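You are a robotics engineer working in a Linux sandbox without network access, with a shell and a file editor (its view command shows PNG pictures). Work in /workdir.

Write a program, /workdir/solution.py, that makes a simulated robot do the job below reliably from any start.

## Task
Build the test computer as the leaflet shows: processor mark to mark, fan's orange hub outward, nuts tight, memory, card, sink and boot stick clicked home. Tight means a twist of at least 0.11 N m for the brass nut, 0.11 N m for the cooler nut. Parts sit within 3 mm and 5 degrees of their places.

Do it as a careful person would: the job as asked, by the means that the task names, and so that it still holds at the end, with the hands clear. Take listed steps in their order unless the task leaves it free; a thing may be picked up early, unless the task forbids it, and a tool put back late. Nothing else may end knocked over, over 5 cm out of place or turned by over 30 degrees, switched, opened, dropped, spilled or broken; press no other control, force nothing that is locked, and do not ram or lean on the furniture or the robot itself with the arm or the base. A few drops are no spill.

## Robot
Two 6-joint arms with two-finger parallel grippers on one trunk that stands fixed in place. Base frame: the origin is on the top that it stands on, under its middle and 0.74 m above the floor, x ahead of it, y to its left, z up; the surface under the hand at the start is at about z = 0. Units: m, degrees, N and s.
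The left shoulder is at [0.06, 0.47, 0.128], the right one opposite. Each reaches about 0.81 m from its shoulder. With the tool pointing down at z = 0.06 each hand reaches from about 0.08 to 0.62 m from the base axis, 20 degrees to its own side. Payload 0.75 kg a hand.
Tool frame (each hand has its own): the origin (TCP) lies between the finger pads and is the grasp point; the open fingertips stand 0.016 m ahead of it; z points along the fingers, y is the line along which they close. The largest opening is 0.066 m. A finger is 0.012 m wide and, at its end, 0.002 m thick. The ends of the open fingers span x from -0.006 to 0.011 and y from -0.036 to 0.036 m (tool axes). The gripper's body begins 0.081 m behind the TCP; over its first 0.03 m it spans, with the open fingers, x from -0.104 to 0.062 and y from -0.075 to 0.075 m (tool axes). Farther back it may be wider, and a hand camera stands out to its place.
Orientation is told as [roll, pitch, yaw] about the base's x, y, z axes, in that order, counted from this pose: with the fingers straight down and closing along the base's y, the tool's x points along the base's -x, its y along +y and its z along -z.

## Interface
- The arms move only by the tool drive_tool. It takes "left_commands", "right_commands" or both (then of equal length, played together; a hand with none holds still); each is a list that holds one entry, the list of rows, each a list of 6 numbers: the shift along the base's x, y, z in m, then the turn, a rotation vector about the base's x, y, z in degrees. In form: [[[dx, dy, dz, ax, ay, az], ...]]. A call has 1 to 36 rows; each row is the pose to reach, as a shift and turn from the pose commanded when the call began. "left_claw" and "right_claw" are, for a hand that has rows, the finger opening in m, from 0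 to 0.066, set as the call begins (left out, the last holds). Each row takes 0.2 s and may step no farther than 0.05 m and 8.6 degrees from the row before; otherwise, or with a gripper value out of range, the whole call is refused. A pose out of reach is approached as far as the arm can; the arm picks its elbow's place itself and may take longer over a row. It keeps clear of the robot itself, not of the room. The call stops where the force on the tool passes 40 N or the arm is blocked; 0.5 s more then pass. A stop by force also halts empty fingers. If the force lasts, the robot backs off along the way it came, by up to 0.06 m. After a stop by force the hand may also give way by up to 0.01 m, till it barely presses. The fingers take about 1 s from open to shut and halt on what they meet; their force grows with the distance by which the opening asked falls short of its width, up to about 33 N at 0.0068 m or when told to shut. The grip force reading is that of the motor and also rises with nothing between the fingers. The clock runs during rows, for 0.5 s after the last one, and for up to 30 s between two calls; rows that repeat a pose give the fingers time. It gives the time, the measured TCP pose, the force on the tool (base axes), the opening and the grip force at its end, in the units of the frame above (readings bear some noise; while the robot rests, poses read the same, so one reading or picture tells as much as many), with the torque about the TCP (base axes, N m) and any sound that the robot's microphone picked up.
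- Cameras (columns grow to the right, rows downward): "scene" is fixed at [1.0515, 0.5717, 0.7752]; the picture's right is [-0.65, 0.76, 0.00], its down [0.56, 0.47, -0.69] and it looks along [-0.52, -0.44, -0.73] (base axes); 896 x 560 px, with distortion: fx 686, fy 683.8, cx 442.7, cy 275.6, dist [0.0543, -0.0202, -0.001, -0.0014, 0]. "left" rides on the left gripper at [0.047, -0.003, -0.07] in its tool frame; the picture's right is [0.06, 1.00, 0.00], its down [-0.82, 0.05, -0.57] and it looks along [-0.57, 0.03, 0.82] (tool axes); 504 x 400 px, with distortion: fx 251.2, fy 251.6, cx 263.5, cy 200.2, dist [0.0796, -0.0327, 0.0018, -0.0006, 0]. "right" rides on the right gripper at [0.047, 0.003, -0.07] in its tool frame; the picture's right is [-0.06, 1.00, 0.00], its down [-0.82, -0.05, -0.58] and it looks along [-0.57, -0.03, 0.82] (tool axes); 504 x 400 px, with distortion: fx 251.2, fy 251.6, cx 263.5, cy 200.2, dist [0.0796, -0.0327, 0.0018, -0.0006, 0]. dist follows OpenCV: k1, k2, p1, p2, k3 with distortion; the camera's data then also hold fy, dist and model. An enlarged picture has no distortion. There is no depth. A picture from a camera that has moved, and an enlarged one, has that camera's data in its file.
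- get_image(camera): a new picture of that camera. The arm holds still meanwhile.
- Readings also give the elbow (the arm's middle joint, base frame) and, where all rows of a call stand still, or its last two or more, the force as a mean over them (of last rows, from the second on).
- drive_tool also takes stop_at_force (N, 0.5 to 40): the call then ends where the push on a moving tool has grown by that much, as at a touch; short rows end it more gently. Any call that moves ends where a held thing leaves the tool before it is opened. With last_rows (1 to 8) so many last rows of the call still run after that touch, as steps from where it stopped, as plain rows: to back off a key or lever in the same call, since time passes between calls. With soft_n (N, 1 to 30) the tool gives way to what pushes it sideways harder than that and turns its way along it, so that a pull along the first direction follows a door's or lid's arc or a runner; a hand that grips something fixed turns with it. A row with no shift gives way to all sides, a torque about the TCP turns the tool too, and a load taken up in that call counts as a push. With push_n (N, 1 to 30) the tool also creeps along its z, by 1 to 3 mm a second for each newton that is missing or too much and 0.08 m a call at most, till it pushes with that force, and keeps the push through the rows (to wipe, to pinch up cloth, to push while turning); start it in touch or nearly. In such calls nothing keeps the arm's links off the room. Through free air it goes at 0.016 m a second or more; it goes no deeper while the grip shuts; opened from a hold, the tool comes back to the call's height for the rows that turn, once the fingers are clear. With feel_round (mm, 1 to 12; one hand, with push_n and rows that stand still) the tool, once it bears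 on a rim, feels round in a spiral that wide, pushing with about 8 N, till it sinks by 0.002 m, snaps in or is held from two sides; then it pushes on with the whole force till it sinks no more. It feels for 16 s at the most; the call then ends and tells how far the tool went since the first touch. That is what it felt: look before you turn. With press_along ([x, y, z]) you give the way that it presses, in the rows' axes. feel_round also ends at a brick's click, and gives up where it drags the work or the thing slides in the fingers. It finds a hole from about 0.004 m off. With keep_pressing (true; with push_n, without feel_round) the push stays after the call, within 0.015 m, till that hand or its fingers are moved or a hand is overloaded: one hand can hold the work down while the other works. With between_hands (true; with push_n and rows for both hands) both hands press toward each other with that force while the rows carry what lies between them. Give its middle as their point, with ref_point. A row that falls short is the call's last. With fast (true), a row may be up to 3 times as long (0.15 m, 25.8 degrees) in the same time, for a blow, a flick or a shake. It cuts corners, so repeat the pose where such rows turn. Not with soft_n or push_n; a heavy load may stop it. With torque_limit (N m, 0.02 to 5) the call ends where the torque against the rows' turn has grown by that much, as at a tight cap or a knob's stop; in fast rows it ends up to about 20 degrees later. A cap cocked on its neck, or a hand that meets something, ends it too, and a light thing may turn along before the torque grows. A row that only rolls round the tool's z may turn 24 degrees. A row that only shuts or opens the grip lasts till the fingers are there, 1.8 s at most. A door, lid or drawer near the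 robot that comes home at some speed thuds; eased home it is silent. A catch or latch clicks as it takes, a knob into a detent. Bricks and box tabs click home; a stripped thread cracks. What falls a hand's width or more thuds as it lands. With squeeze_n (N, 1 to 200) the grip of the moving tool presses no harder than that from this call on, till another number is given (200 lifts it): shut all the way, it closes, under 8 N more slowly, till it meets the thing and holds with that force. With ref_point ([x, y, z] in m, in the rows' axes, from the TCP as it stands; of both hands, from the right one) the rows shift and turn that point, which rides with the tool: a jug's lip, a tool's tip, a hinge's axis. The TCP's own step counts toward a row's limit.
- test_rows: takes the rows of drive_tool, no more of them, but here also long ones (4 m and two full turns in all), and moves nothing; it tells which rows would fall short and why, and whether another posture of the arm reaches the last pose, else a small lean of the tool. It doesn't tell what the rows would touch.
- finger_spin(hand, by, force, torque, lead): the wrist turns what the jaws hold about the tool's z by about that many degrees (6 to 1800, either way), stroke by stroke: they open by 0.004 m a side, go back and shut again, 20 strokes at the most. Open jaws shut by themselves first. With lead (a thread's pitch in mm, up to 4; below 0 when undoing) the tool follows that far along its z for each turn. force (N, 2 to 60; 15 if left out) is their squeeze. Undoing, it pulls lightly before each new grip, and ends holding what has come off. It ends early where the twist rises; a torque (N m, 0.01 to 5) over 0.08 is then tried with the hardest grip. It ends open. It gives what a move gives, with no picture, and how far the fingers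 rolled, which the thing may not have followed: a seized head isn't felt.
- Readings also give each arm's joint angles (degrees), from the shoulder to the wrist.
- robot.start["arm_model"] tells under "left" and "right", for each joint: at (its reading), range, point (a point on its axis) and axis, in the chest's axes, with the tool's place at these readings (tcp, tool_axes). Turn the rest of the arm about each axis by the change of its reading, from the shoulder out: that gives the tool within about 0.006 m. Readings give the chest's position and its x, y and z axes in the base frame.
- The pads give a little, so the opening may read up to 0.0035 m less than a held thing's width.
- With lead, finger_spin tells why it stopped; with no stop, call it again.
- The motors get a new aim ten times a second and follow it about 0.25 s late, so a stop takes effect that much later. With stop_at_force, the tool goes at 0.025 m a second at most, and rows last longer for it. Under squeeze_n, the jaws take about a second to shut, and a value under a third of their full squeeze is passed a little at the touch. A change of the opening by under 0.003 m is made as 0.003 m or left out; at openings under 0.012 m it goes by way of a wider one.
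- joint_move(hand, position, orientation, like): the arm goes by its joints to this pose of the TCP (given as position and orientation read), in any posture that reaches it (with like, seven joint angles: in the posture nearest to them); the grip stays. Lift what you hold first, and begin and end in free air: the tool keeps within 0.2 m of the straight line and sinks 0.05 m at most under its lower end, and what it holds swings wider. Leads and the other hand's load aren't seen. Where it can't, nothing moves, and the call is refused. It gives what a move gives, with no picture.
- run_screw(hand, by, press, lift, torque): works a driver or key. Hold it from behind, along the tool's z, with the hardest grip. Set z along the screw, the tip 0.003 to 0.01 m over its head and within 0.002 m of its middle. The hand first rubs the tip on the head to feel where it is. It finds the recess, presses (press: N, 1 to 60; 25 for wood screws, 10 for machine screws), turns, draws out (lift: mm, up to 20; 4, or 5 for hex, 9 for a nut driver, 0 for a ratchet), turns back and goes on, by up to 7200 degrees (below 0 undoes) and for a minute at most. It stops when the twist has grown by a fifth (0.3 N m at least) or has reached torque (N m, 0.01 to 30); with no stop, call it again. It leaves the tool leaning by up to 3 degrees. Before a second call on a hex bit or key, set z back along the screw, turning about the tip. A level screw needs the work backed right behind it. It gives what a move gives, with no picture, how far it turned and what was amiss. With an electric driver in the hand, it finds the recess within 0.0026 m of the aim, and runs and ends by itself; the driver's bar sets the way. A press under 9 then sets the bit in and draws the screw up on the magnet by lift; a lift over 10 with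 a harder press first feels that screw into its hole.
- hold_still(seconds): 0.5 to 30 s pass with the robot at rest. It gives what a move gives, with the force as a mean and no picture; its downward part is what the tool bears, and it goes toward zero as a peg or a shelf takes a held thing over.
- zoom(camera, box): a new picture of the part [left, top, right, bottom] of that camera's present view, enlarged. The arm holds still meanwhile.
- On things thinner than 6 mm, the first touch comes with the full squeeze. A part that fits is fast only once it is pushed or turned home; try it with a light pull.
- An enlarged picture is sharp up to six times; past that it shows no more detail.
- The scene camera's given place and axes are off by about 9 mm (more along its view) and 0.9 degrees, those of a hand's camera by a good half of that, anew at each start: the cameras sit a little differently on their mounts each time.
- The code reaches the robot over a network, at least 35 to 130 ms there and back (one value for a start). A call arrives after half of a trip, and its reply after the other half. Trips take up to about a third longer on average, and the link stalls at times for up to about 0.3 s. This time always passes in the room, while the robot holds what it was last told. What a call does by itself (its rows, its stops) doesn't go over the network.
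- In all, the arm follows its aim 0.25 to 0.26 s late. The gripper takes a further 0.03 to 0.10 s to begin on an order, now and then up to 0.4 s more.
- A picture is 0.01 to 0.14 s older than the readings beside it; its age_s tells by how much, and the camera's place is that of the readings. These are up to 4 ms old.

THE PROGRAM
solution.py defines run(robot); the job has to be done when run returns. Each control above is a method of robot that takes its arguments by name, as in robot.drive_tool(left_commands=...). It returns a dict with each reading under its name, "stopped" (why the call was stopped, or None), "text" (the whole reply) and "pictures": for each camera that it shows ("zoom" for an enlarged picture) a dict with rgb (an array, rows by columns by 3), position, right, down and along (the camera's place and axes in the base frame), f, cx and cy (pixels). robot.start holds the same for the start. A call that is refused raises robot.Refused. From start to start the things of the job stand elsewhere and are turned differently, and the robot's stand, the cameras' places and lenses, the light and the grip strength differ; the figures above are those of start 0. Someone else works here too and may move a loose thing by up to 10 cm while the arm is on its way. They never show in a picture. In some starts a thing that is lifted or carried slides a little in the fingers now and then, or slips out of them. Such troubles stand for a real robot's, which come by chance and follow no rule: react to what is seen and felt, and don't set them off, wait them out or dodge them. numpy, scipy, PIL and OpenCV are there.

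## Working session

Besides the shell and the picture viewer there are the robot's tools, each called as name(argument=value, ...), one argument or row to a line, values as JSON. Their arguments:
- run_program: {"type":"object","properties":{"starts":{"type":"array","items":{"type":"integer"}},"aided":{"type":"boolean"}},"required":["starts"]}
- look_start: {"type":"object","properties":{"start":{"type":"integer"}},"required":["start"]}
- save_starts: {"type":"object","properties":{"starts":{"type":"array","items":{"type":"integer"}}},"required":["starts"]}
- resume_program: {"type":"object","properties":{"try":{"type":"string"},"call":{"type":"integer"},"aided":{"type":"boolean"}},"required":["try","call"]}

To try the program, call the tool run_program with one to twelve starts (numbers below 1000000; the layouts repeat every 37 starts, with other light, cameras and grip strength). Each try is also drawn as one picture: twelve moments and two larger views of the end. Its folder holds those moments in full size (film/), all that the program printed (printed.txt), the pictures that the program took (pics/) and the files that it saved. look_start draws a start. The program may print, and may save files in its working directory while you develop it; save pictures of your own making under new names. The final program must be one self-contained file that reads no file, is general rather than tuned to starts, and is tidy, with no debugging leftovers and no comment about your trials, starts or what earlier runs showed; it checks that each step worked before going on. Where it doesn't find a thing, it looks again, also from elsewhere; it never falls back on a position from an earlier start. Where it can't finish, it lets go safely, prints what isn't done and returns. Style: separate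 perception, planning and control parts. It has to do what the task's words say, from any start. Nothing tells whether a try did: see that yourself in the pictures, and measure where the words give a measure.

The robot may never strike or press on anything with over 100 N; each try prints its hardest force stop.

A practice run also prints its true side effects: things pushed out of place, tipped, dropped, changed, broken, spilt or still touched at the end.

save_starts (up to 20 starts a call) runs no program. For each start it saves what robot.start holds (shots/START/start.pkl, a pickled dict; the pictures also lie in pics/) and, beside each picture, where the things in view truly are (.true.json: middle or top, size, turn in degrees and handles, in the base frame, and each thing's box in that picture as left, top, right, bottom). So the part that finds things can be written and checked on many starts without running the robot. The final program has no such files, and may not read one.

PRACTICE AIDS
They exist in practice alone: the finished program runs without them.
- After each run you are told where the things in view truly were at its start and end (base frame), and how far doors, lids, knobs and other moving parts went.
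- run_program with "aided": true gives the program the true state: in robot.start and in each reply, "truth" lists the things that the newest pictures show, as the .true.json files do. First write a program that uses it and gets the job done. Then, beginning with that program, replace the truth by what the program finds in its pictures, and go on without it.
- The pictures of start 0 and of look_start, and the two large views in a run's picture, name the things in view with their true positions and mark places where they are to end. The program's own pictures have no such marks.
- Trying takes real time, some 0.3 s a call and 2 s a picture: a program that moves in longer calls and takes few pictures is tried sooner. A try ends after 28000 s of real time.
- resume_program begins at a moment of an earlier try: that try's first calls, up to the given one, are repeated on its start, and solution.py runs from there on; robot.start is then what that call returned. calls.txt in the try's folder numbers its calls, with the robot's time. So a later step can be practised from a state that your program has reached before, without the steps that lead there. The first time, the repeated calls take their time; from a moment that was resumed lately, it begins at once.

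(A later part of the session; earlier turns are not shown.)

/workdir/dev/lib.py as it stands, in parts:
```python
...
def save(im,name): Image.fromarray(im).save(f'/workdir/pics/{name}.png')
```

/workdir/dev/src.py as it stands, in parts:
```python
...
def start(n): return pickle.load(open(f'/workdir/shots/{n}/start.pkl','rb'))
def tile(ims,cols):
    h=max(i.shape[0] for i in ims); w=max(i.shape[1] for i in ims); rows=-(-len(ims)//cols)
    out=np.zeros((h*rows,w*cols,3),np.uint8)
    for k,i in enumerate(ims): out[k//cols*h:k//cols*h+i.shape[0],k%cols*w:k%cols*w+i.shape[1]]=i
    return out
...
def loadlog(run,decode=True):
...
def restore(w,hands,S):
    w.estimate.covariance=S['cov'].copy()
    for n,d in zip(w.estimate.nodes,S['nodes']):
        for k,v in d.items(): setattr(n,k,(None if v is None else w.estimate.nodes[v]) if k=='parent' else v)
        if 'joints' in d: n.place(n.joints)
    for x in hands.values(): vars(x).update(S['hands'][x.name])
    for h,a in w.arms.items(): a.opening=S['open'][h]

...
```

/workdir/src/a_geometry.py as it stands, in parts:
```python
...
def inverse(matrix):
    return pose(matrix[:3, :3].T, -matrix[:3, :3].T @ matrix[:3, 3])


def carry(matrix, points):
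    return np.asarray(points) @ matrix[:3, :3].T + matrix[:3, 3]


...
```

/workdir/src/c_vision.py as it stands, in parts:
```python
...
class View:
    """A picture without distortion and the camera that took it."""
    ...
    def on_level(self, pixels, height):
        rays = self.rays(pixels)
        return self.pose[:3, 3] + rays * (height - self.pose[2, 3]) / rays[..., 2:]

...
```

```bash
cd /workdir; sed -n '/^.28[1-9] /p' runs/015_start38/log.txt | sed -e 's/np.True_/T/g; s/np.False_/F/g; s/  */ /g' | cut -c1-130; echo; sed -n '/===== 13/,$p' runs/015_start48/log.txt | grep -v -E '#|guess'| sed -e 's/np.True_/T/g; s/np.False_/F/g; s/  */ /g' | cut -c1-130 | tail -32; for n in 41 43 44 45 48; do echo "== $n"; ./lg 015_start$n | grep -E 'DROP|TROUBLE|locate|STUCK|STOPPED|REFUSED|enter [1-9]|UNSEEN|BLOCKED|REVIEW.*False' | cut -c1-140; done
```

```text
[282 675] #168 left main board: ok s=0.66 n=306 z=1.1 [-0.3 0.5 -0.4] [ 0.1 0.1 -0.1]
[282 675] #169 left video card: ok s=0.78 n=485 z=1.3 [ 0.3 -1. 0.8] [2. 0.4 0. ]
[283 675] #170 scene main board: ok s=0.57 n=520 z=1.1 [-0.3 0.3 -0. ] [ 0. -0. 0.1]
[283 675] #171 scene video card: ok s=0.58 n=402 z=2.0 [-0.4 -0.4 0.5] [0. 0.2 0.1]
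[283 675] sight [1 1 1 1] [-0.7 1. 7.3 1.6 1. 0.2]
[284 678] enter 1 0.47
[285 678] lower 3.2 2 [0. 0.] 0.0 [ 0.4 -0.5 7.7 -0.1 -0. 0.3] [-4.23 4.28 6.5 ]
[286 679] lower 6.16 3 [1.6 0.02] 1.0 [ 0.3 0.1 3.9 0.2 0.2 -0.2] [-3.41 1.78 -0.9 ]
[287 680] lower 1.1 4 [0. 0.] 0.0 [ 0.6 -0.6 2.7 -0.1 0.4 0.2] [1.49 1.51 4.1 ]
[288 681] lower 1.1 6 [0. 0.] 0.0 [ 0.6 -0.1 1.7 -0.1 0.3 0.1] [ 5.84 -7.07 3.71]
[289 682] push 8 [-0. -0.1 -0.1 0. -0. -0.1] [0.19 1.2 8.9 ]

[106 179] at grasp 0.37 False [-0.23 -0.07 0.25] [ 1.01 0.69 -1.4 ]
[107 180] grip video card 30.6 30.8 33.0
[109 181] taken [ 0.11 -0.62 -7.3 ] 30.4 [ 0. -0.7 -0.3 0.5 -0. 0.2]
[111 183] DROP video card [-114.6 -340.3 44.7 -0.5 -0.7 -0.4]
video card: it slipped out of the right hand
[113 186] TROUBLE Dropped('it slipped out of the right hand')
[123 218] locate video card 4 2 0.73 0.22 3 [-112.7 -337.9 5.3 -0. 0.5 -0.2]
[123 218] ROUTE video card [('r', 1, 15), ('r', 2, 15)] False
[128 244] at grasp 0.53 False [-0.43 -0.14 -0.32] [-2.5 -0.18 1.7 ]
[129 245] grip video card 30.4 30.8 33.0
[131 247] taken [ 0.11 -0.32 -6.5 ] 30.4 [ 0. -0.2 0.9 0. 0.3 0.1]
[131 247] travel right 6 0.51
[134 251] sight [1 1 1 1] [-1.4 2.5 23.7 0.8 -0.5 0. ]
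[137 253] sight [1 1 1 1] [ 0. -0.5 12.2 -0.2 0.2 0. ]
[140 257] enter 0 0.86
[141 258] lower 3.2 2 [0. 0.] 0.0 [ 0.9 1.7 5. 0.3 -0.1 -0.3] [4.22 6.1 4.59]
[142 258] lower 3.46 3 [1.2 0. ] 1.0 [ 1. 1.8 5. 0.3 -0. -0.3] [-7.83 -5.86 1.41]
[143 259] lower 3.47 3 [-1.2 -0. ] 1.0 [ 0.2 0.6 4. 0.1 -0.2 -0. ] [ 6.13 5.37 -2.41]
[144 260] lower 1.1 4 [0. 0.] 0.0 [-0.2 0. 0.2 -0.2 0. 0. ] [-4.92 -5.58 -0.99]
[145 261] push 8 [ 0.2 0.5 -0.2 0.1 0.1 -0.1] [-5.94 -7.26 3.91]
[146 262] push 12 [ 0.4 0.5 -0.3 0.1 0.1 0. ] [-4.14 -6.66 9.21]
[147 263] push 16 [ 0.4 0.3 -0.4 0.3 -0.1 -0. ] [ 3. 4.22 12.39]
[148 264] push 20 [ 0.3 0.2 -0.4 0.3 -0.1 0.1] [ 1.29 0.03 12.4 ]
[149 265] push 24 [ 0.2 0.2 -0.4 0.3 -0.1 0.1] [ 1.19 1.44 17.1 ]
[150 266] push 28 [ 0.2 0.1 -0.5 0.5 -0.3 0.1] [ 3. 3.84 17.69]
[151 266] push 32 [ 0.3 0.2 -0.4 0.6 -0.5 0. ] [ 2.29 2.95 21.79]
[152 267] push 36 [ 0.3 0.2 -0.5 0.6 -0.5 0. ] [-4.54 -3.72 22.31]
[153 268] TEXT heard: snap
[153 268] push 40 [ 0.5 0.1 -1.4 0.5 -0.4 0. ] [-4.26 -5.8 27.61]
[156 272] ===== end
Not done: brass nut on the board, brass nut on the board, coin cell, chipset sink, processor, contact frame, tower cooler, cooler 
[157 276] RSS 341 cpu 99.47
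== 41
[143 192] DROP fan [-89.2 235.5 60.6 -0.2 -0.1 -0.1]
[145 195] TROUBLE Dropped('it slipped out of the left hand')
[155 212] locate fan 6 3 0.81 0.39 3 [-89.8 235.1 4.9 -0.2 0.2 0.1]
== 43
[60 87] DROP slim drive [ 8.2 301.9 52.1 0.1 0.5 -0. ]
[62 89] TROUBLE Dropped('it slipped out of the left hand')
[72 110] locate slim drive 4 2 0.77 0.76 3 [ 9.7 299.9 4.4 -0.7 0. -0.2]
== 44
[100 124] DROP memory stick [ 42.4 381.5 34.6 -2.2 0.1 -0.2]
[102 126] TROUBLE Dropped('it slipped out of the left hand')
[112 147] locate memory stick 4 1 0.69 0.74 3 [ 42.2 380.6 11.2 1.8 6.2 -0.3]
== 45
[92 138] DROP boot stick [ 92.5 349. 44.4 -0.4 -0.1 -1.2]
[94 140] TROUBLE Dropped('it slipped out of the left hand')
[104 167] locate boot stick 6 2 0.81 1.15 3 [ 90.4 348.6 3.9 0.1 -0.2 0.2]
[153 237] DROP chipset sink [-69.7 283.5 57.3 -1. -1.1 101.8]
[155 239] TROUBLE Dropped('it slipped out of the left hand')
[167 275] locate chipset sink 22 11 0.85 2.37 2 [-70.5 283.6 4.4 -0.7 0.4 100.7]
== 48
[62 87] DROP main board [ 62.8 -323. 32. -0.4 1.1 -0.7]
[64 90] TROUBLE Dropped('it slipped out of the right hand')
[74 121] locate main board 4 2 0.61 0.22 3 [ 61.8 -323. 19.5 -0.2 -0.1 -0.5]
[111 183] DROP video card [-114.6 -340.3 44.7 -0.5 -0.7 -0.4]
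[113 186] TROUBLE Dropped('it slipped out of the right hand')
[123 218] locate video card 4 2 0.73 0.22 3 [-112.7 -337.9 5.3 -0. 0.5 -0.2]
```

```bash
cd /workdir; ls runs/015_start51/film | head -20; grep -n "def hand_bodies" -B32 -A16 src/b_models.py | sed -n 1,75p; cat > /tmp/i6.py <<'E'
from src import *
L=loadlog('015_start51',False)
for i in (196,197,198,199,200): print(i,L[i][0],{k:v for k,v in L[i][2].items() if k in('right_position','right_orientation','right_force','right_joint angles','right_elbow','stopped')})
E
./py /tmp/i6.py
```

```text
00_0s.png
01_23s.png
02_57s.png
03_84s.png
04_116s.png
05_146s.png
06_183s.png
07_247s.png
08_361s.png
09_487s.png
10_657s.png
11_806s.png
183-    """The slim end of a finger in the tool's axes, with the hand shut."""
184-    corners = [[-1.3, 0, 15.3], [8.4, 0, 15.3], [-1.3, 1.9, 15.3], [8.4, 1.9, 15.3],
185-               [-14.3, 3.5, -20], [15.4, 3.5, -20], [-14.3, 17.4, -20], [15.4, 17.4, -20]]
186-    return Shape([Solid(np.array(corners) * [1, side, 1], BLACK, False)])
187-
188-
189-def knuckle(side):
190-    sections = ((-20, (-14.3, 16), (3.5, 17.4)), (-41, (-22, 24), (5.5, 27)), (-54, (-27, 27), (7, 28)),
191-                (-81, (-22, 22), (7, 30)))
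192-    solids = [box(xs, side * np.array(ys), (z,), None).corners for z, xs, ys in sections]
193-    return Shape([Solid(np.concatenate(part), BLACK, False) for part in (solids[:2], solids[1:])])
194-
195-
196-FINGER_EDGES = np.array([[[8.44, 1.83, 15.2], [18.35, 24.06, -35]], [[-27.06, 7.03, -55], [-1.32, -0.11, 15.2]],
197-                         [[-1.32, -0.11, 15.2], [8.44, -0.11, 15.2]]]) * MM
198-BLADES = {side: blade(side) for side in (1, -1)}
199-KNUCKLES = {side: knuckle(side) for side in (1, -1)}
200-PALM = Shape([box((-21, 21), (-75, 75), (-107, -81), BLACK, False), box((-30, 29), (-26, 26), (-205, -81), BLACK, False),
201-              box((-106, -58), (-22, 22), (-130, -88), BLACK, False), box((-60, -25), (-12, 12), (-135, -95), BLACK, False)])
202-LENS = Shape([box((37, 62), (-13, 13), (-92, -68), BLACK, False)])
203-LINKS = (Shape([box((-25, 25), (-45, 45), (-30, 310), BLACK, False), box((-25, 85), (-45, 45), (270, 325), BLACK, False)]),
204-         Shape([box((-22, 22), (-32, 32), (-25, 320), BLACK, False)]))
205-PLINTH = Shape([rod((0, 0), 112, (-128, -108), BLACK, exact=False), rod((0, 0), 65, (-108, 20), BLACK, exact=False)])
206-PAD = np.array([3.3, 0, 11.3]) * MM
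207-TIP = np.array([[-1.3, 0, 15.3], [8.4, 0, 15.3]]) * MM
208-NARROWEST, WIDEST = 0.0122, 0.066
209-
210-
211-def opened(width, margin):
212-    return float(np.clip(width + 2 * margin, NARROWEST, WIDEST))
213-
214-
215:def hand_bodies(tool, opening):
216-    """The two blades first, then the bulkier pieces of a hand."""
217-    fingers = [(shapes[side], tool @ shift(Y * side * opening / 2)) for shapes in (BLADES, KNUCKLES) for side in (1, -1)]
218-    return fingers + [(PALM, tool), (LENS, tool)]
196 drive_tool {'stopped': None, 'right_position': [0.1685, -0.3799, 0.2475], 'right_orientation': [15.4, 1.4, 19.6], 'right_force': [4.0, 0.6, 2.9], 'right_joint angles': [17.5, -42.4, 0.0, 122.8, 15.7, 101.2, 0.9], 'right_elbow': [-0.0909, -0.5179, 0.3901]}
197 zoom {'stopped': None}
198 drive_tool {'stopped': 'stopped in row 31 (right hand): the force on the tool passed its limit at 47 N (the readings are from after the stop); the commanded pose is now the measured one', 'right_position': [0.1344, -0.2616, 0.2811], 'right_orientation': [12.0, 30.9, 170.5], 'right_force': [-0.9, -2.9, -1.0], 'right_joint angles': [93.8, -17.4, 0.0, 104.2, -28.3, 111.4, -79.6], 'right_elbow': [0.0618, -0.5029, 0.4319]}
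199 joint_move {'stopped': None, 'right_position': [0.1347, -0.2616, 0.2815], 'right_orientation': [12.0, 31.0, 170.5], 'right_force': [0.5, 0.8, -0.1], 'right_joint angles': [93.8, -17.4, 0.0, 104.2, -28.4, 111.4, -79.6], 'right_elbow': [0.0618, -0.5029, 0.4319]}
200 drive_tool {'stopped': 'stopped in row 4 (right hand): the force on the tool passed its limit at 56 N (the readings are from after the stop); the commanded pose is now the measured one', 'right_position': [0.1349, -0.2614, 0.2805], 'right_orientation': [10.2, 31.5, 169.2], 'right_force': [-1.1, -1.8, 1.3], 'right_joint angles': [94.2, -18.0, 0.0, 104.9, -28.8, 110.5, -78.2], 'right_elbow': [0.0629, -0.5062, 0.4319]}
```

```bash
cd /workdir; grep -n "def leaflet" -A12 src/b_models.py; grep -n "def trays" -A36 src/b_models.py; cat > /tmp/i7.py <<'E'
from src import *
L=loadlog('015_start51')
zs=[i for i,(n,k,r) in enumerate(L) if n=='zoom' and k['camera']=='scene' and i>196][:3]; print(zs,[L[i][1] for i in zs])
ims=[cv2.imread(f'runs/015_start51/film/{f}.png')[...,::-1] for f in ('09_487s','10_657s')]; print(ims[0].shape)
save(tile(ims,2),'t')
E
./py /tmp/i7.py
```

```text
75:def leaflet():
76-    face = [[x + back, y, z] for x, z in ((-150, 0), (-270, 285)) for y in (-213, 213) for back in (0, -3)]
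77-    return Shape([Solid(np.array(face, float), WHITE, False), box((-335, -150), (-213, 213), (0, 4), WHITE, False)])
78-
79-
80-def frame():
81-    solids = [bevelled((-105, 105), (-165, 165), (4, 12), ALLOY, 1.5),
82-              box(about(POST[0], 5.8), about(POST[1], 5.8), (12, 138), ALLOY), stud(*POST, 138, 147)]
83-    solids += [rod(centre, 4.5, (12, 24), BRASS, sides=6) for centre in BOARD_STUDS + STANDOFFS]
84-    solids += [stud(*centre, 24, 33) for centre in BOARD_STUDS]
85-    for centre in BAYS:
86-        solids += pocket(centre, (39, 8.9), (12, 47), 3.5, 1.7, (68, 66, 65), (68, 66, 65))
87-    return Shape(solids)
58:def trays():
59-    solids = [box((-420, 225), (-590, 590), (-20, 0), MAT, False)]
60-    for side in (1, -1):
61-        ys = sorted(side * np.array(TRAY_Y))
62-        solids += [box(TRAY_X, ys, (0, TRAY_FLOOR), GREY)] + walls(TRAY_X, ys, (TRAY_FLOOR, TRAY_RIM), 2.8, GREY)
63-    holders = [((-90, 235), (44, 16), 14, 3), ((-90, 375), (20.8, 20.8), 9.5, 2.5), ((90, 348), (4.6, 8.5), 14, 2),
64-               ((10, 300), (38.5, 8.3), 25, 2.8), ((10, 340), (38.5, 8.3), 25, 2.8), ((147, 412), (3.6, 12.1), 11.3, 1.8),
65-               ((45, 380), (70, 6.7), 18, 2.8), ((45, 418), (70, 6.7), 18, 2.8)]
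66-    for centre, half, top, wall in holders:
67-        solids += pocket(centre, half, (TRAY_FLOOR, top), wall, 0.9, SLATE, SLATE)
68-    solids += [box(about(7 + x, 2.2), about(240, 28.2), (TRAY_FLOOR, 12), SLATE) for x in (-11.3, 11.3)]
69-    solids += [box(about(83, 11), about(235, 11), (TRAY_FLOOR, 12), SLATE, False),
70-               box((-117, -109), about(-340, 48), (TRAY_FLOOR, 11), SLATE, False),
71-               box((-93, -85), about(-337, 70), (TRAY_FLOOR, 16), SLATE, False)]
72-    return Shape(solids)
73-
74-
75-def leaflet():
76-    face = [[x + back, y, z] for x, z in ((-150, 0), (-270, 285)) for y in (-213, 213) for back in (0, -3)]
77-    return Shape([Solid(np.array(face, float), WHITE, False), box((-335, -150), (-213, 213), (0, 4), WHITE, False)])
78-
79-
80-def frame():
81-    solids = [bevelled((-105, 105), (-165, 165), (4, 12), ALLOY, 1.5),
82-              box(about(POST[0], 5.8), about(POST[1], 5.8), (12, 138), ALLOY), stud(*POST, 138, 147)]
83-    solids += [rod(centre, 4.5, (12, 24), BRASS, sides=6) for centre in BOARD_STUDS + STANDOFFS]
84-    solids += [stud(*centre, 24, 33) for centre in BOARD_STUDS]
85-    for centre in BAYS:
86-        solids += pocket(centre, (39, 8.9), (12, 47), 3.5, 1.7, (68, 66, 65), (68, 66, 65))
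87-    return Shape(solids)
88-
89-
90-def board():
91-    solids = [box((-95.4, 95.8), (-114.8, 114.8), (-1.6, 0), DARK_BLUE), box((-92, 94), (-90, 90), (-0.1, 0.01), BLUE),
92-              spot(-80, -100, 2.4, 0, HOLE), spot(82, 100, 2.4, 0, HOLE),
93-              patch([(43.8, -40.2), (60.2, -40.2), (60.2, -23.9)], 0, YELLOW),
94-              box((-58, -48), (-64.2, -30.2), (0, 8.3), WHITE), box((-34.5, 45), (90, 113.6), (0, 31), (160, 160, 160)),
[204, 206, 207] [{'camera': 'scene', 'box': [224, 73, 675, 356]}, {'camera': 'scene', 'box': [350, 42, 597, 196]}, {'camera': 'scene', 'box': [394, 56, 543, 149]}]
(400, 640, 3)
```

View /workdir/pics/t.png

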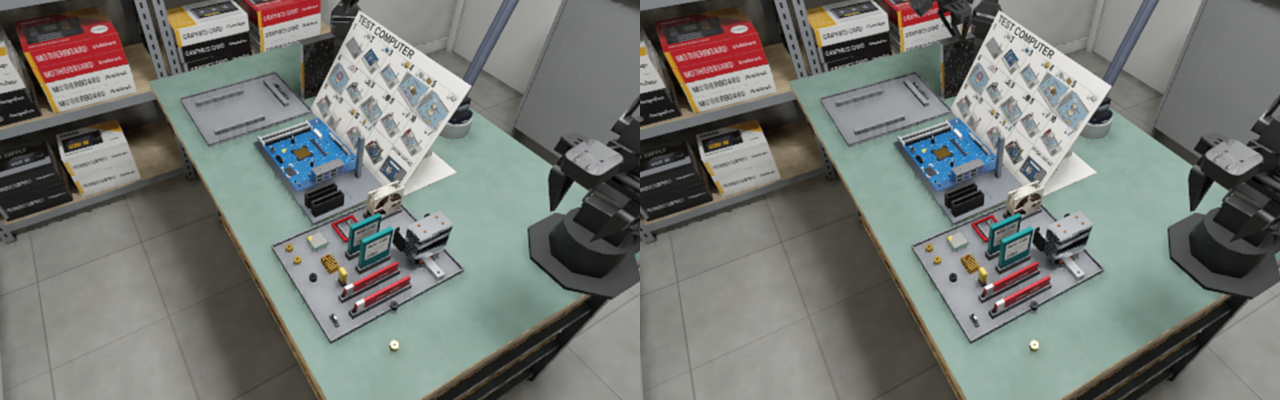

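```bash
cd /workdir; cat > /tmp/i8.py <<'E'
from src import *
L=loadlog('015_start51'); 
class R: start=L[0][2]
J=Job(R); restore(J.world,J.skills.hands,L[204][2]['snap']); w=J.world
v=View(L[0][2]['pictures']['scene'],w.scene)
for p in ((455,125),(445,130),(468,128)):
    P=v.on_level(np.array([p])*1.4,0.0)[0]; print(p,np.round(P/MM),np.round(carry(inverse(w.stand.pose),P)/MM))
ims=[]
for n in (0,2,7,10,13,16):
    im=start(n)['pictures']['scene']['rgb']; ims.append(cv2.resize(im,(560,350),interpolation=cv2.INTER_AREA))
save(tile(ims,3),'t')
E
./py /tmp/i8.py
```

```text
(455, 125) [-451.   57.    0.] [-6. -4.  1.]
(445, 130) [-413.   61.    0.] [33. -0.  1.]
(468, 128) [-473.   85.    0.] [-27.  24.   1.]
```

View /workdir/pics/t.png

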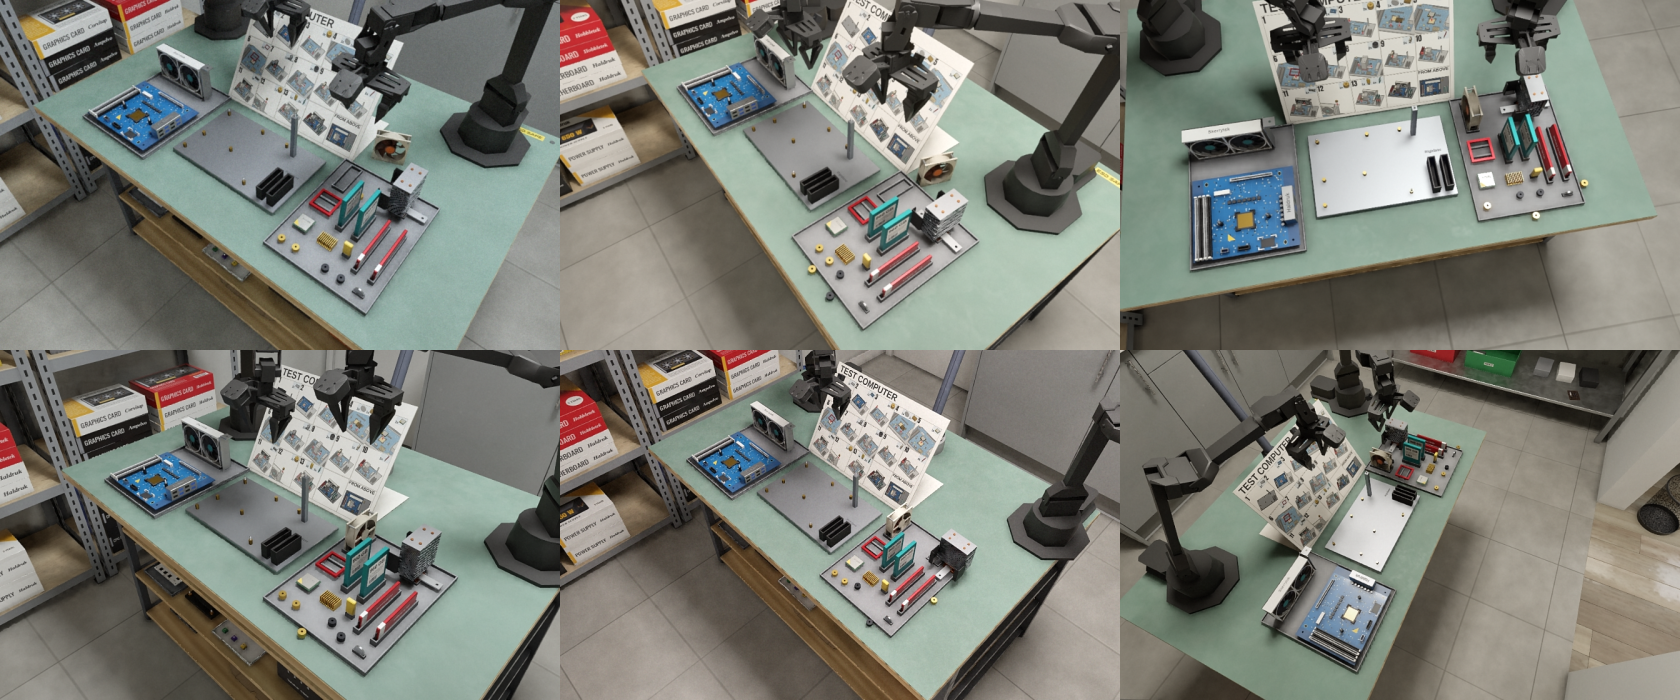

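```bash
cd /workdir; wc src/*.py dev/src.py solution.py; cat solution.py
```

```text
   232   1078   9527 src/a_geometry.py
   218   1657  11621 src/b_models.py
   167   1153   8904 src/b_parts.py
   521   3258  27592 src/c_vision.py
    77    490   3968 src/d_kinematics.py
   235   1097  10086 src/e_estimate.py
   196   1389  12151 src/f_eyes.py
   668   4370  34182 src/g_planning.py
   244   1416  12438 src/h_control.py
   472   2905  26021 src/i_skills.py
   237   1132  11535 src/j_job.py
   128    543   7607 dev/src.py
    21     50    889 solution.py
  3416  20538 176521 total
import sys; sys.path.insert(0,'/workdir/dev')
from src import *
PLAN={38:([0,13,14],[]),51:([0,13,15],[]),
      40:([0,3,1],[('coin cell',35),('brass nut',50)]),
      41:([0,7,10],[('fan',55)]),
      42:([0,7,10],[('fan',60,(0,-70),(40,0))]),
      43:([16,17],[('slim drive',50)]),
      44:([0,11,12],[('memory stick',35)]),
      45:([0,15,4],[('boot stick',40),('chipset sink',50)]),
      46:([0,5,6],[('processor',35),('contact frame',45)]),
      47:([0,7,8],[('tower cooler',30),('cooler nut',40)]),
      48:([0,13],[('main board',20),('video card',40)]),
      49:([0,3,4,5,6,11,15,16],[])}
def run(robot):
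    robot,n,J=begin(robot); robot.cap=800
    steps,drops=PLAN[n]
    for d in drops: sabotage(J,*d)
    say=sys.stdout; sys.stdout=OUT[0]
    try: drive_steps(robot,n,J,steps)
    finally: sys.stdout=say
    print('done',[J.steps.index(s) for s in J.done],'of',steps)
```

```bash
cd /workdir; cat src/e_estimate.py
```

```text
# ======================================================================================
# Perception: one joint estimate of where the arms, the cameras and the things truly are
# ======================================================================================


class Node:
    """A pose relative to a parent. Its error is a shift and a turn in its own axes."""

    def __init__(self, parent, local):
        self.parent, self.local, self.errors = parent, local, None

    @property
    def pose(self):
        return self.local if self.parent is None else self.parent.pose @ self.local

    def lineage(self):
        return [self] + (self.parent.lineage() if self.parent else [])

    def effect(self, centre):
        """The shift at centre and the turn that each of its six errors causes."""
        place = self.pose
        axes = place[:3, :3]
        return np.block([[axes, np.cross(axes.T, centre - place[:3, 3]).T], [np.zeros((3, 3)), axes]])

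    def correct(self, step):
        self.local = self.local @ pose(rot(step[3:]), step[:3])


class Linkage(Node):
    """An arm from the shoulder to the tool. Its errors are the offsets of the joints' readings."""

    def __init__(self, parent):
        super().__init__(parent, at())
        self.joints, self.offsets = np.zeros(6), np.zeros(6)

    def effect(self, centre):
        base = self.parent.pose
        return np.kron(np.eye(2), base[:3, :3]) @ self.posture.jacobian(carry(inverse(base), centre))

    def correct(self, step):
        self.offsets = self.offsets + step
        self.place(self.joints)

    def place(self, joints):
        self.joints, self.posture = joints, posture(joints + self.offsets)
        self.local = self.posture.tool


class Thing(Node):
    def __init__(self, name, shape, parent, local, kind=None):
        super().__init__(parent, local)
        self.name, self.shape, self.kind = name, shape, kind
        self.known, self.moved, self.holder, self.haunts = True, False, None, []

    @property
    def body(self):
        return self.shape, self.pose

    @property
    def middle(self):
        return carry(self.pose, (self.shape.low + self.shape.high) / 2)


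class Estimate:
    """A Kalman filter over the errors of a tree of nodes."""

    def __init__(self):
        self.nodes, self.covariance = [], np.zeros((0, 0))

    def add(self, node, doubt):
        node.errors = slice(len(self.covariance), len(self.covariance) + 6)
        self.nodes.append(node)
        self.covariance = np.pad(self.covariance, (0, 6))
        self.loosen(node, doubt)
        return node

    def loosen(self, node, doubt):
        self.covariance[node.errors, node.errors] += doubt

    def fade(self, node, share):
        self.covariance[node.errors] *= share
        self.covariance[:, node.errors] *= share

    def attach(self, node, parent, local, doubt):
        node.parent, node.local = parent, local
        self.fade(node, 0)
        self.loosen(node, doubt)

    def rows(self, node, reference, centre):
        rows = np.zeros((6, len(self.covariance)))
        for sign, end in ((1, node), (-1, reference)):
            for link in end.lineage():
                rows[:, link.errors] += sign * link.effect(centre)
        return rows

    def doubt(self, node, reference, centre):
        """The covariance of one node's pose as seen from another."""
        rows = self.rows(node, reference, centre)
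        return rows @ self.covariance @ rows.T + spread(0.02, 0.01)

    def update(self, node, reference, found):
        """Take in a fit of node that was made, under the present doubt, in pictures from reference."""
        rows = self.rows(node, reference, found.centre)
        cross = self.covariance @ rows.T
        prior = rows @ cross + spread(0.02, 0.01)
        information = np.linalg.solve(np.eye(6) + found.information @ spread(0.1, 0.06), found.information)
        errors = cross @ np.linalg.solve(prior, found.step)
        self.covariance -= cross @ np.linalg.solve(np.eye(6) + information @ prior, information) @ cross.T
        self.covariance = (self.covariance + self.covariance.T) / 2
        for each in self.nodes:
            each.correct(errors[each.errors])


def restated(doubt, axes, centre=np.zeros(3)):
    """A covariance about centre and along axes, both given in a node's frame, as one of the node's errors."""
    change = np.block([[axes, np.cross(axes.T, -centre).T], [np.zeros((3, 3)), axes]])
    return change @ doubt @ change.T


class Arm:
    """What is believed about one arm, its hand and its camera."""
    WOBBLE = spread(0.7, 0.15)

    def __init__(self, name, estimate, stand, start):
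        self.name, self.estimate, self.side = name, estimate, SIDES[name]
        self.nominal = shift(SHOULDER * [1, self.side, 1])
        self.shoulder = estimate.add(Node(stand, self.nominal), spread((3, 3, 1.5), (0.2, 0.2, 0.1)))
        self.linkage = estimate.add(Linkage(self.shoulder), np.diag(np.radians([1.2, 0.5, 0.6, 3, 1.3, 2.7]) ** 2))
        self.tool = estimate.add(Node(self.linkage, at()), self.WOBBLE)
        mount = inverse(read_tool(start, name)) @ camera_pose(start["pictures"][name])
        self.camera = estimate.add(Node(self.tool, mount), spread((4, 4, 6.5), 0.4))
        self.opening = WIDEST
        self.read(start)

    @property
    def joints(self):
        return self.linkage.joints

    def read(self, reply):
        """Take in new readings. What the joint offsets don't explain changes as the arm moves."""
        joints = read_joints(reply, self.name)
        travel = np.linalg.norm(joints - self.joints)
        if travel > 0.01 * DEG:
            share = np.exp(-travel / (40 * DEG))
            self.estimate.fade(self.tool, share)
            self.estimate.loosen(self.tool, (1 - share ** 2) * self.WOBBLE + spread(0.1, 0.03))
            self.tool.local = between(at(), self.tool.local, share)
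        self.linkage.place(joints)
        self.opening = reply[self.name + "_opening"]

    def joints_for(self, tools):
        """The joint readings at which the tool truly has these poses, and the arm's stretch there."""
        joints, stretch = solve(inverse(self.shoulder.pose) @ tools @ inverse(self.tool.local))
        return joints - self.linkage.offsets, stretch

    def links_at(self, joints):
        base = self.shoulder.pose
        upper, fore, tool = posture(joints + self.linkage.offsets).links
        return base @ upper, base @ fore, base @ tool @ self.tool.local

    def bodies(self, joints=None):
        *links, tool = self.links_at(self.joints if joints is None else joints)
        return hand_bodies(tool, self.opening) + list(zip(LINKS, links))


class World:
    """The arms, the scene camera and the kit. The trays' place on the table is the frame of reference."""
    RESTING = spread((0.5, 0.5, 0.15), (0.4, 0.4, 0.7))

    def __init__(self, start):
        self.estimate = estimate = Estimate()
        self.table = estimate.add(Thing("trays", trays(), None, at()), spread(0, 0))
        self.stand = estimate.add(Node(self.table, at(-470)), spread((70, 70, 3), (0.2, 0.2, 2)))
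        self.scene = estimate.add(Node(self.stand, camera_pose(start["pictures"]["scene"])), spread(9, 0.7))
        self.arms = {name: Arm(name, estimate, self.stand, start) for name in SIDES}
        self.things = [self.table]
        self.leaflet = self._add("leaflet", leaflet(), at())
        self.frame = self._add("frame", frame(), at(), doubt=spread((1, 1, 0.1), (0.05, 0.05, 0.4)))
        self.board = self._part("main board", BOARD, at(67, -320, 19.6))
        self.brass_nuts = [self._part("brass nut", BRASS_NUT) for _ in range(3)]
        self.cooler_nuts = [self._part("cooler nut", COOLER_NUT) for _ in range(2)]
        self.coin = self._part("coin cell", COIN, at(147, 412, 4))
        self.sink = self._part("chipset sink", SINK)
        self.processor = self._part("processor", PROCESSOR, at(83, 235, 12))
        self.contact_frame = self._part("contact frame", CONTACT_FRAME, at(7, 240, 12))
        self.cooler = self._part("tower cooler", COOLER, at(-90, 375, 4))
        self.fan = self._part("fan", FAN, at(-90, 235, 4))
        self.memory = [self._part("memory stick", MEMORY, at(45, y, 4) @ pose(rot(X * -1.85 * DEG))) for y in (380, 418)]
        self.card = self._part("video card", CARD, at(-113, -340, 4))
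        self.boot_stick = self._part("boot stick", BOOT_STICK, at(90, 348, 4))
        self.drives = [self._part("slim drive", DRIVE, at(10, y, 4)) for y in (300, 340)]

    def _add(self, name, shape, place, kind=None, doubt=RESTING):
        self.things.append(self.estimate.add(Thing(name, shape, self.table, place, kind), doubt))
        return self.things[-1]

    def _part(self, name, kind, holder=None):
        """A part that is first looked for in its holder on a tray, if it has one."""
        part = self._add(name, kind.shape, at(60, 320) if holder is None else holder, kind)
        if holder is not None:
            part.holder, part.haunts = holder, [holder]
        part.known = holder is not None
        return part

    @property
    def parts(self):
        return [thing for thing in self.things if thing.kind]

    @property
    def unknown(self):
        return sorted((part for part in self.parts if not part.known), key=lambda part: -part.kind.size)

    def other(self, arm):
        return next(each for each in self.arms.values() if each is not arm)

    def holder(self, part):
        return next((arm for arm in self.arms.values() if part.parent is arm.tool), None)

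    def family(self, root):
        """A node's things: itself and all that rides on it."""
        return [thing for thing in self.things if thing.known and root in thing.lineage()]

    def bodies(self, without=()):
        return [thing.body for thing in self.things if thing.known and thing not in without]


@dataclass(eq=False)
class Seat:
    """Where a part is to end, relative to the thing that takes it."""
    base: Thing
    local: np.ndarray

    @property
    def pose(self):
        return self.base.pose @ self.local
```

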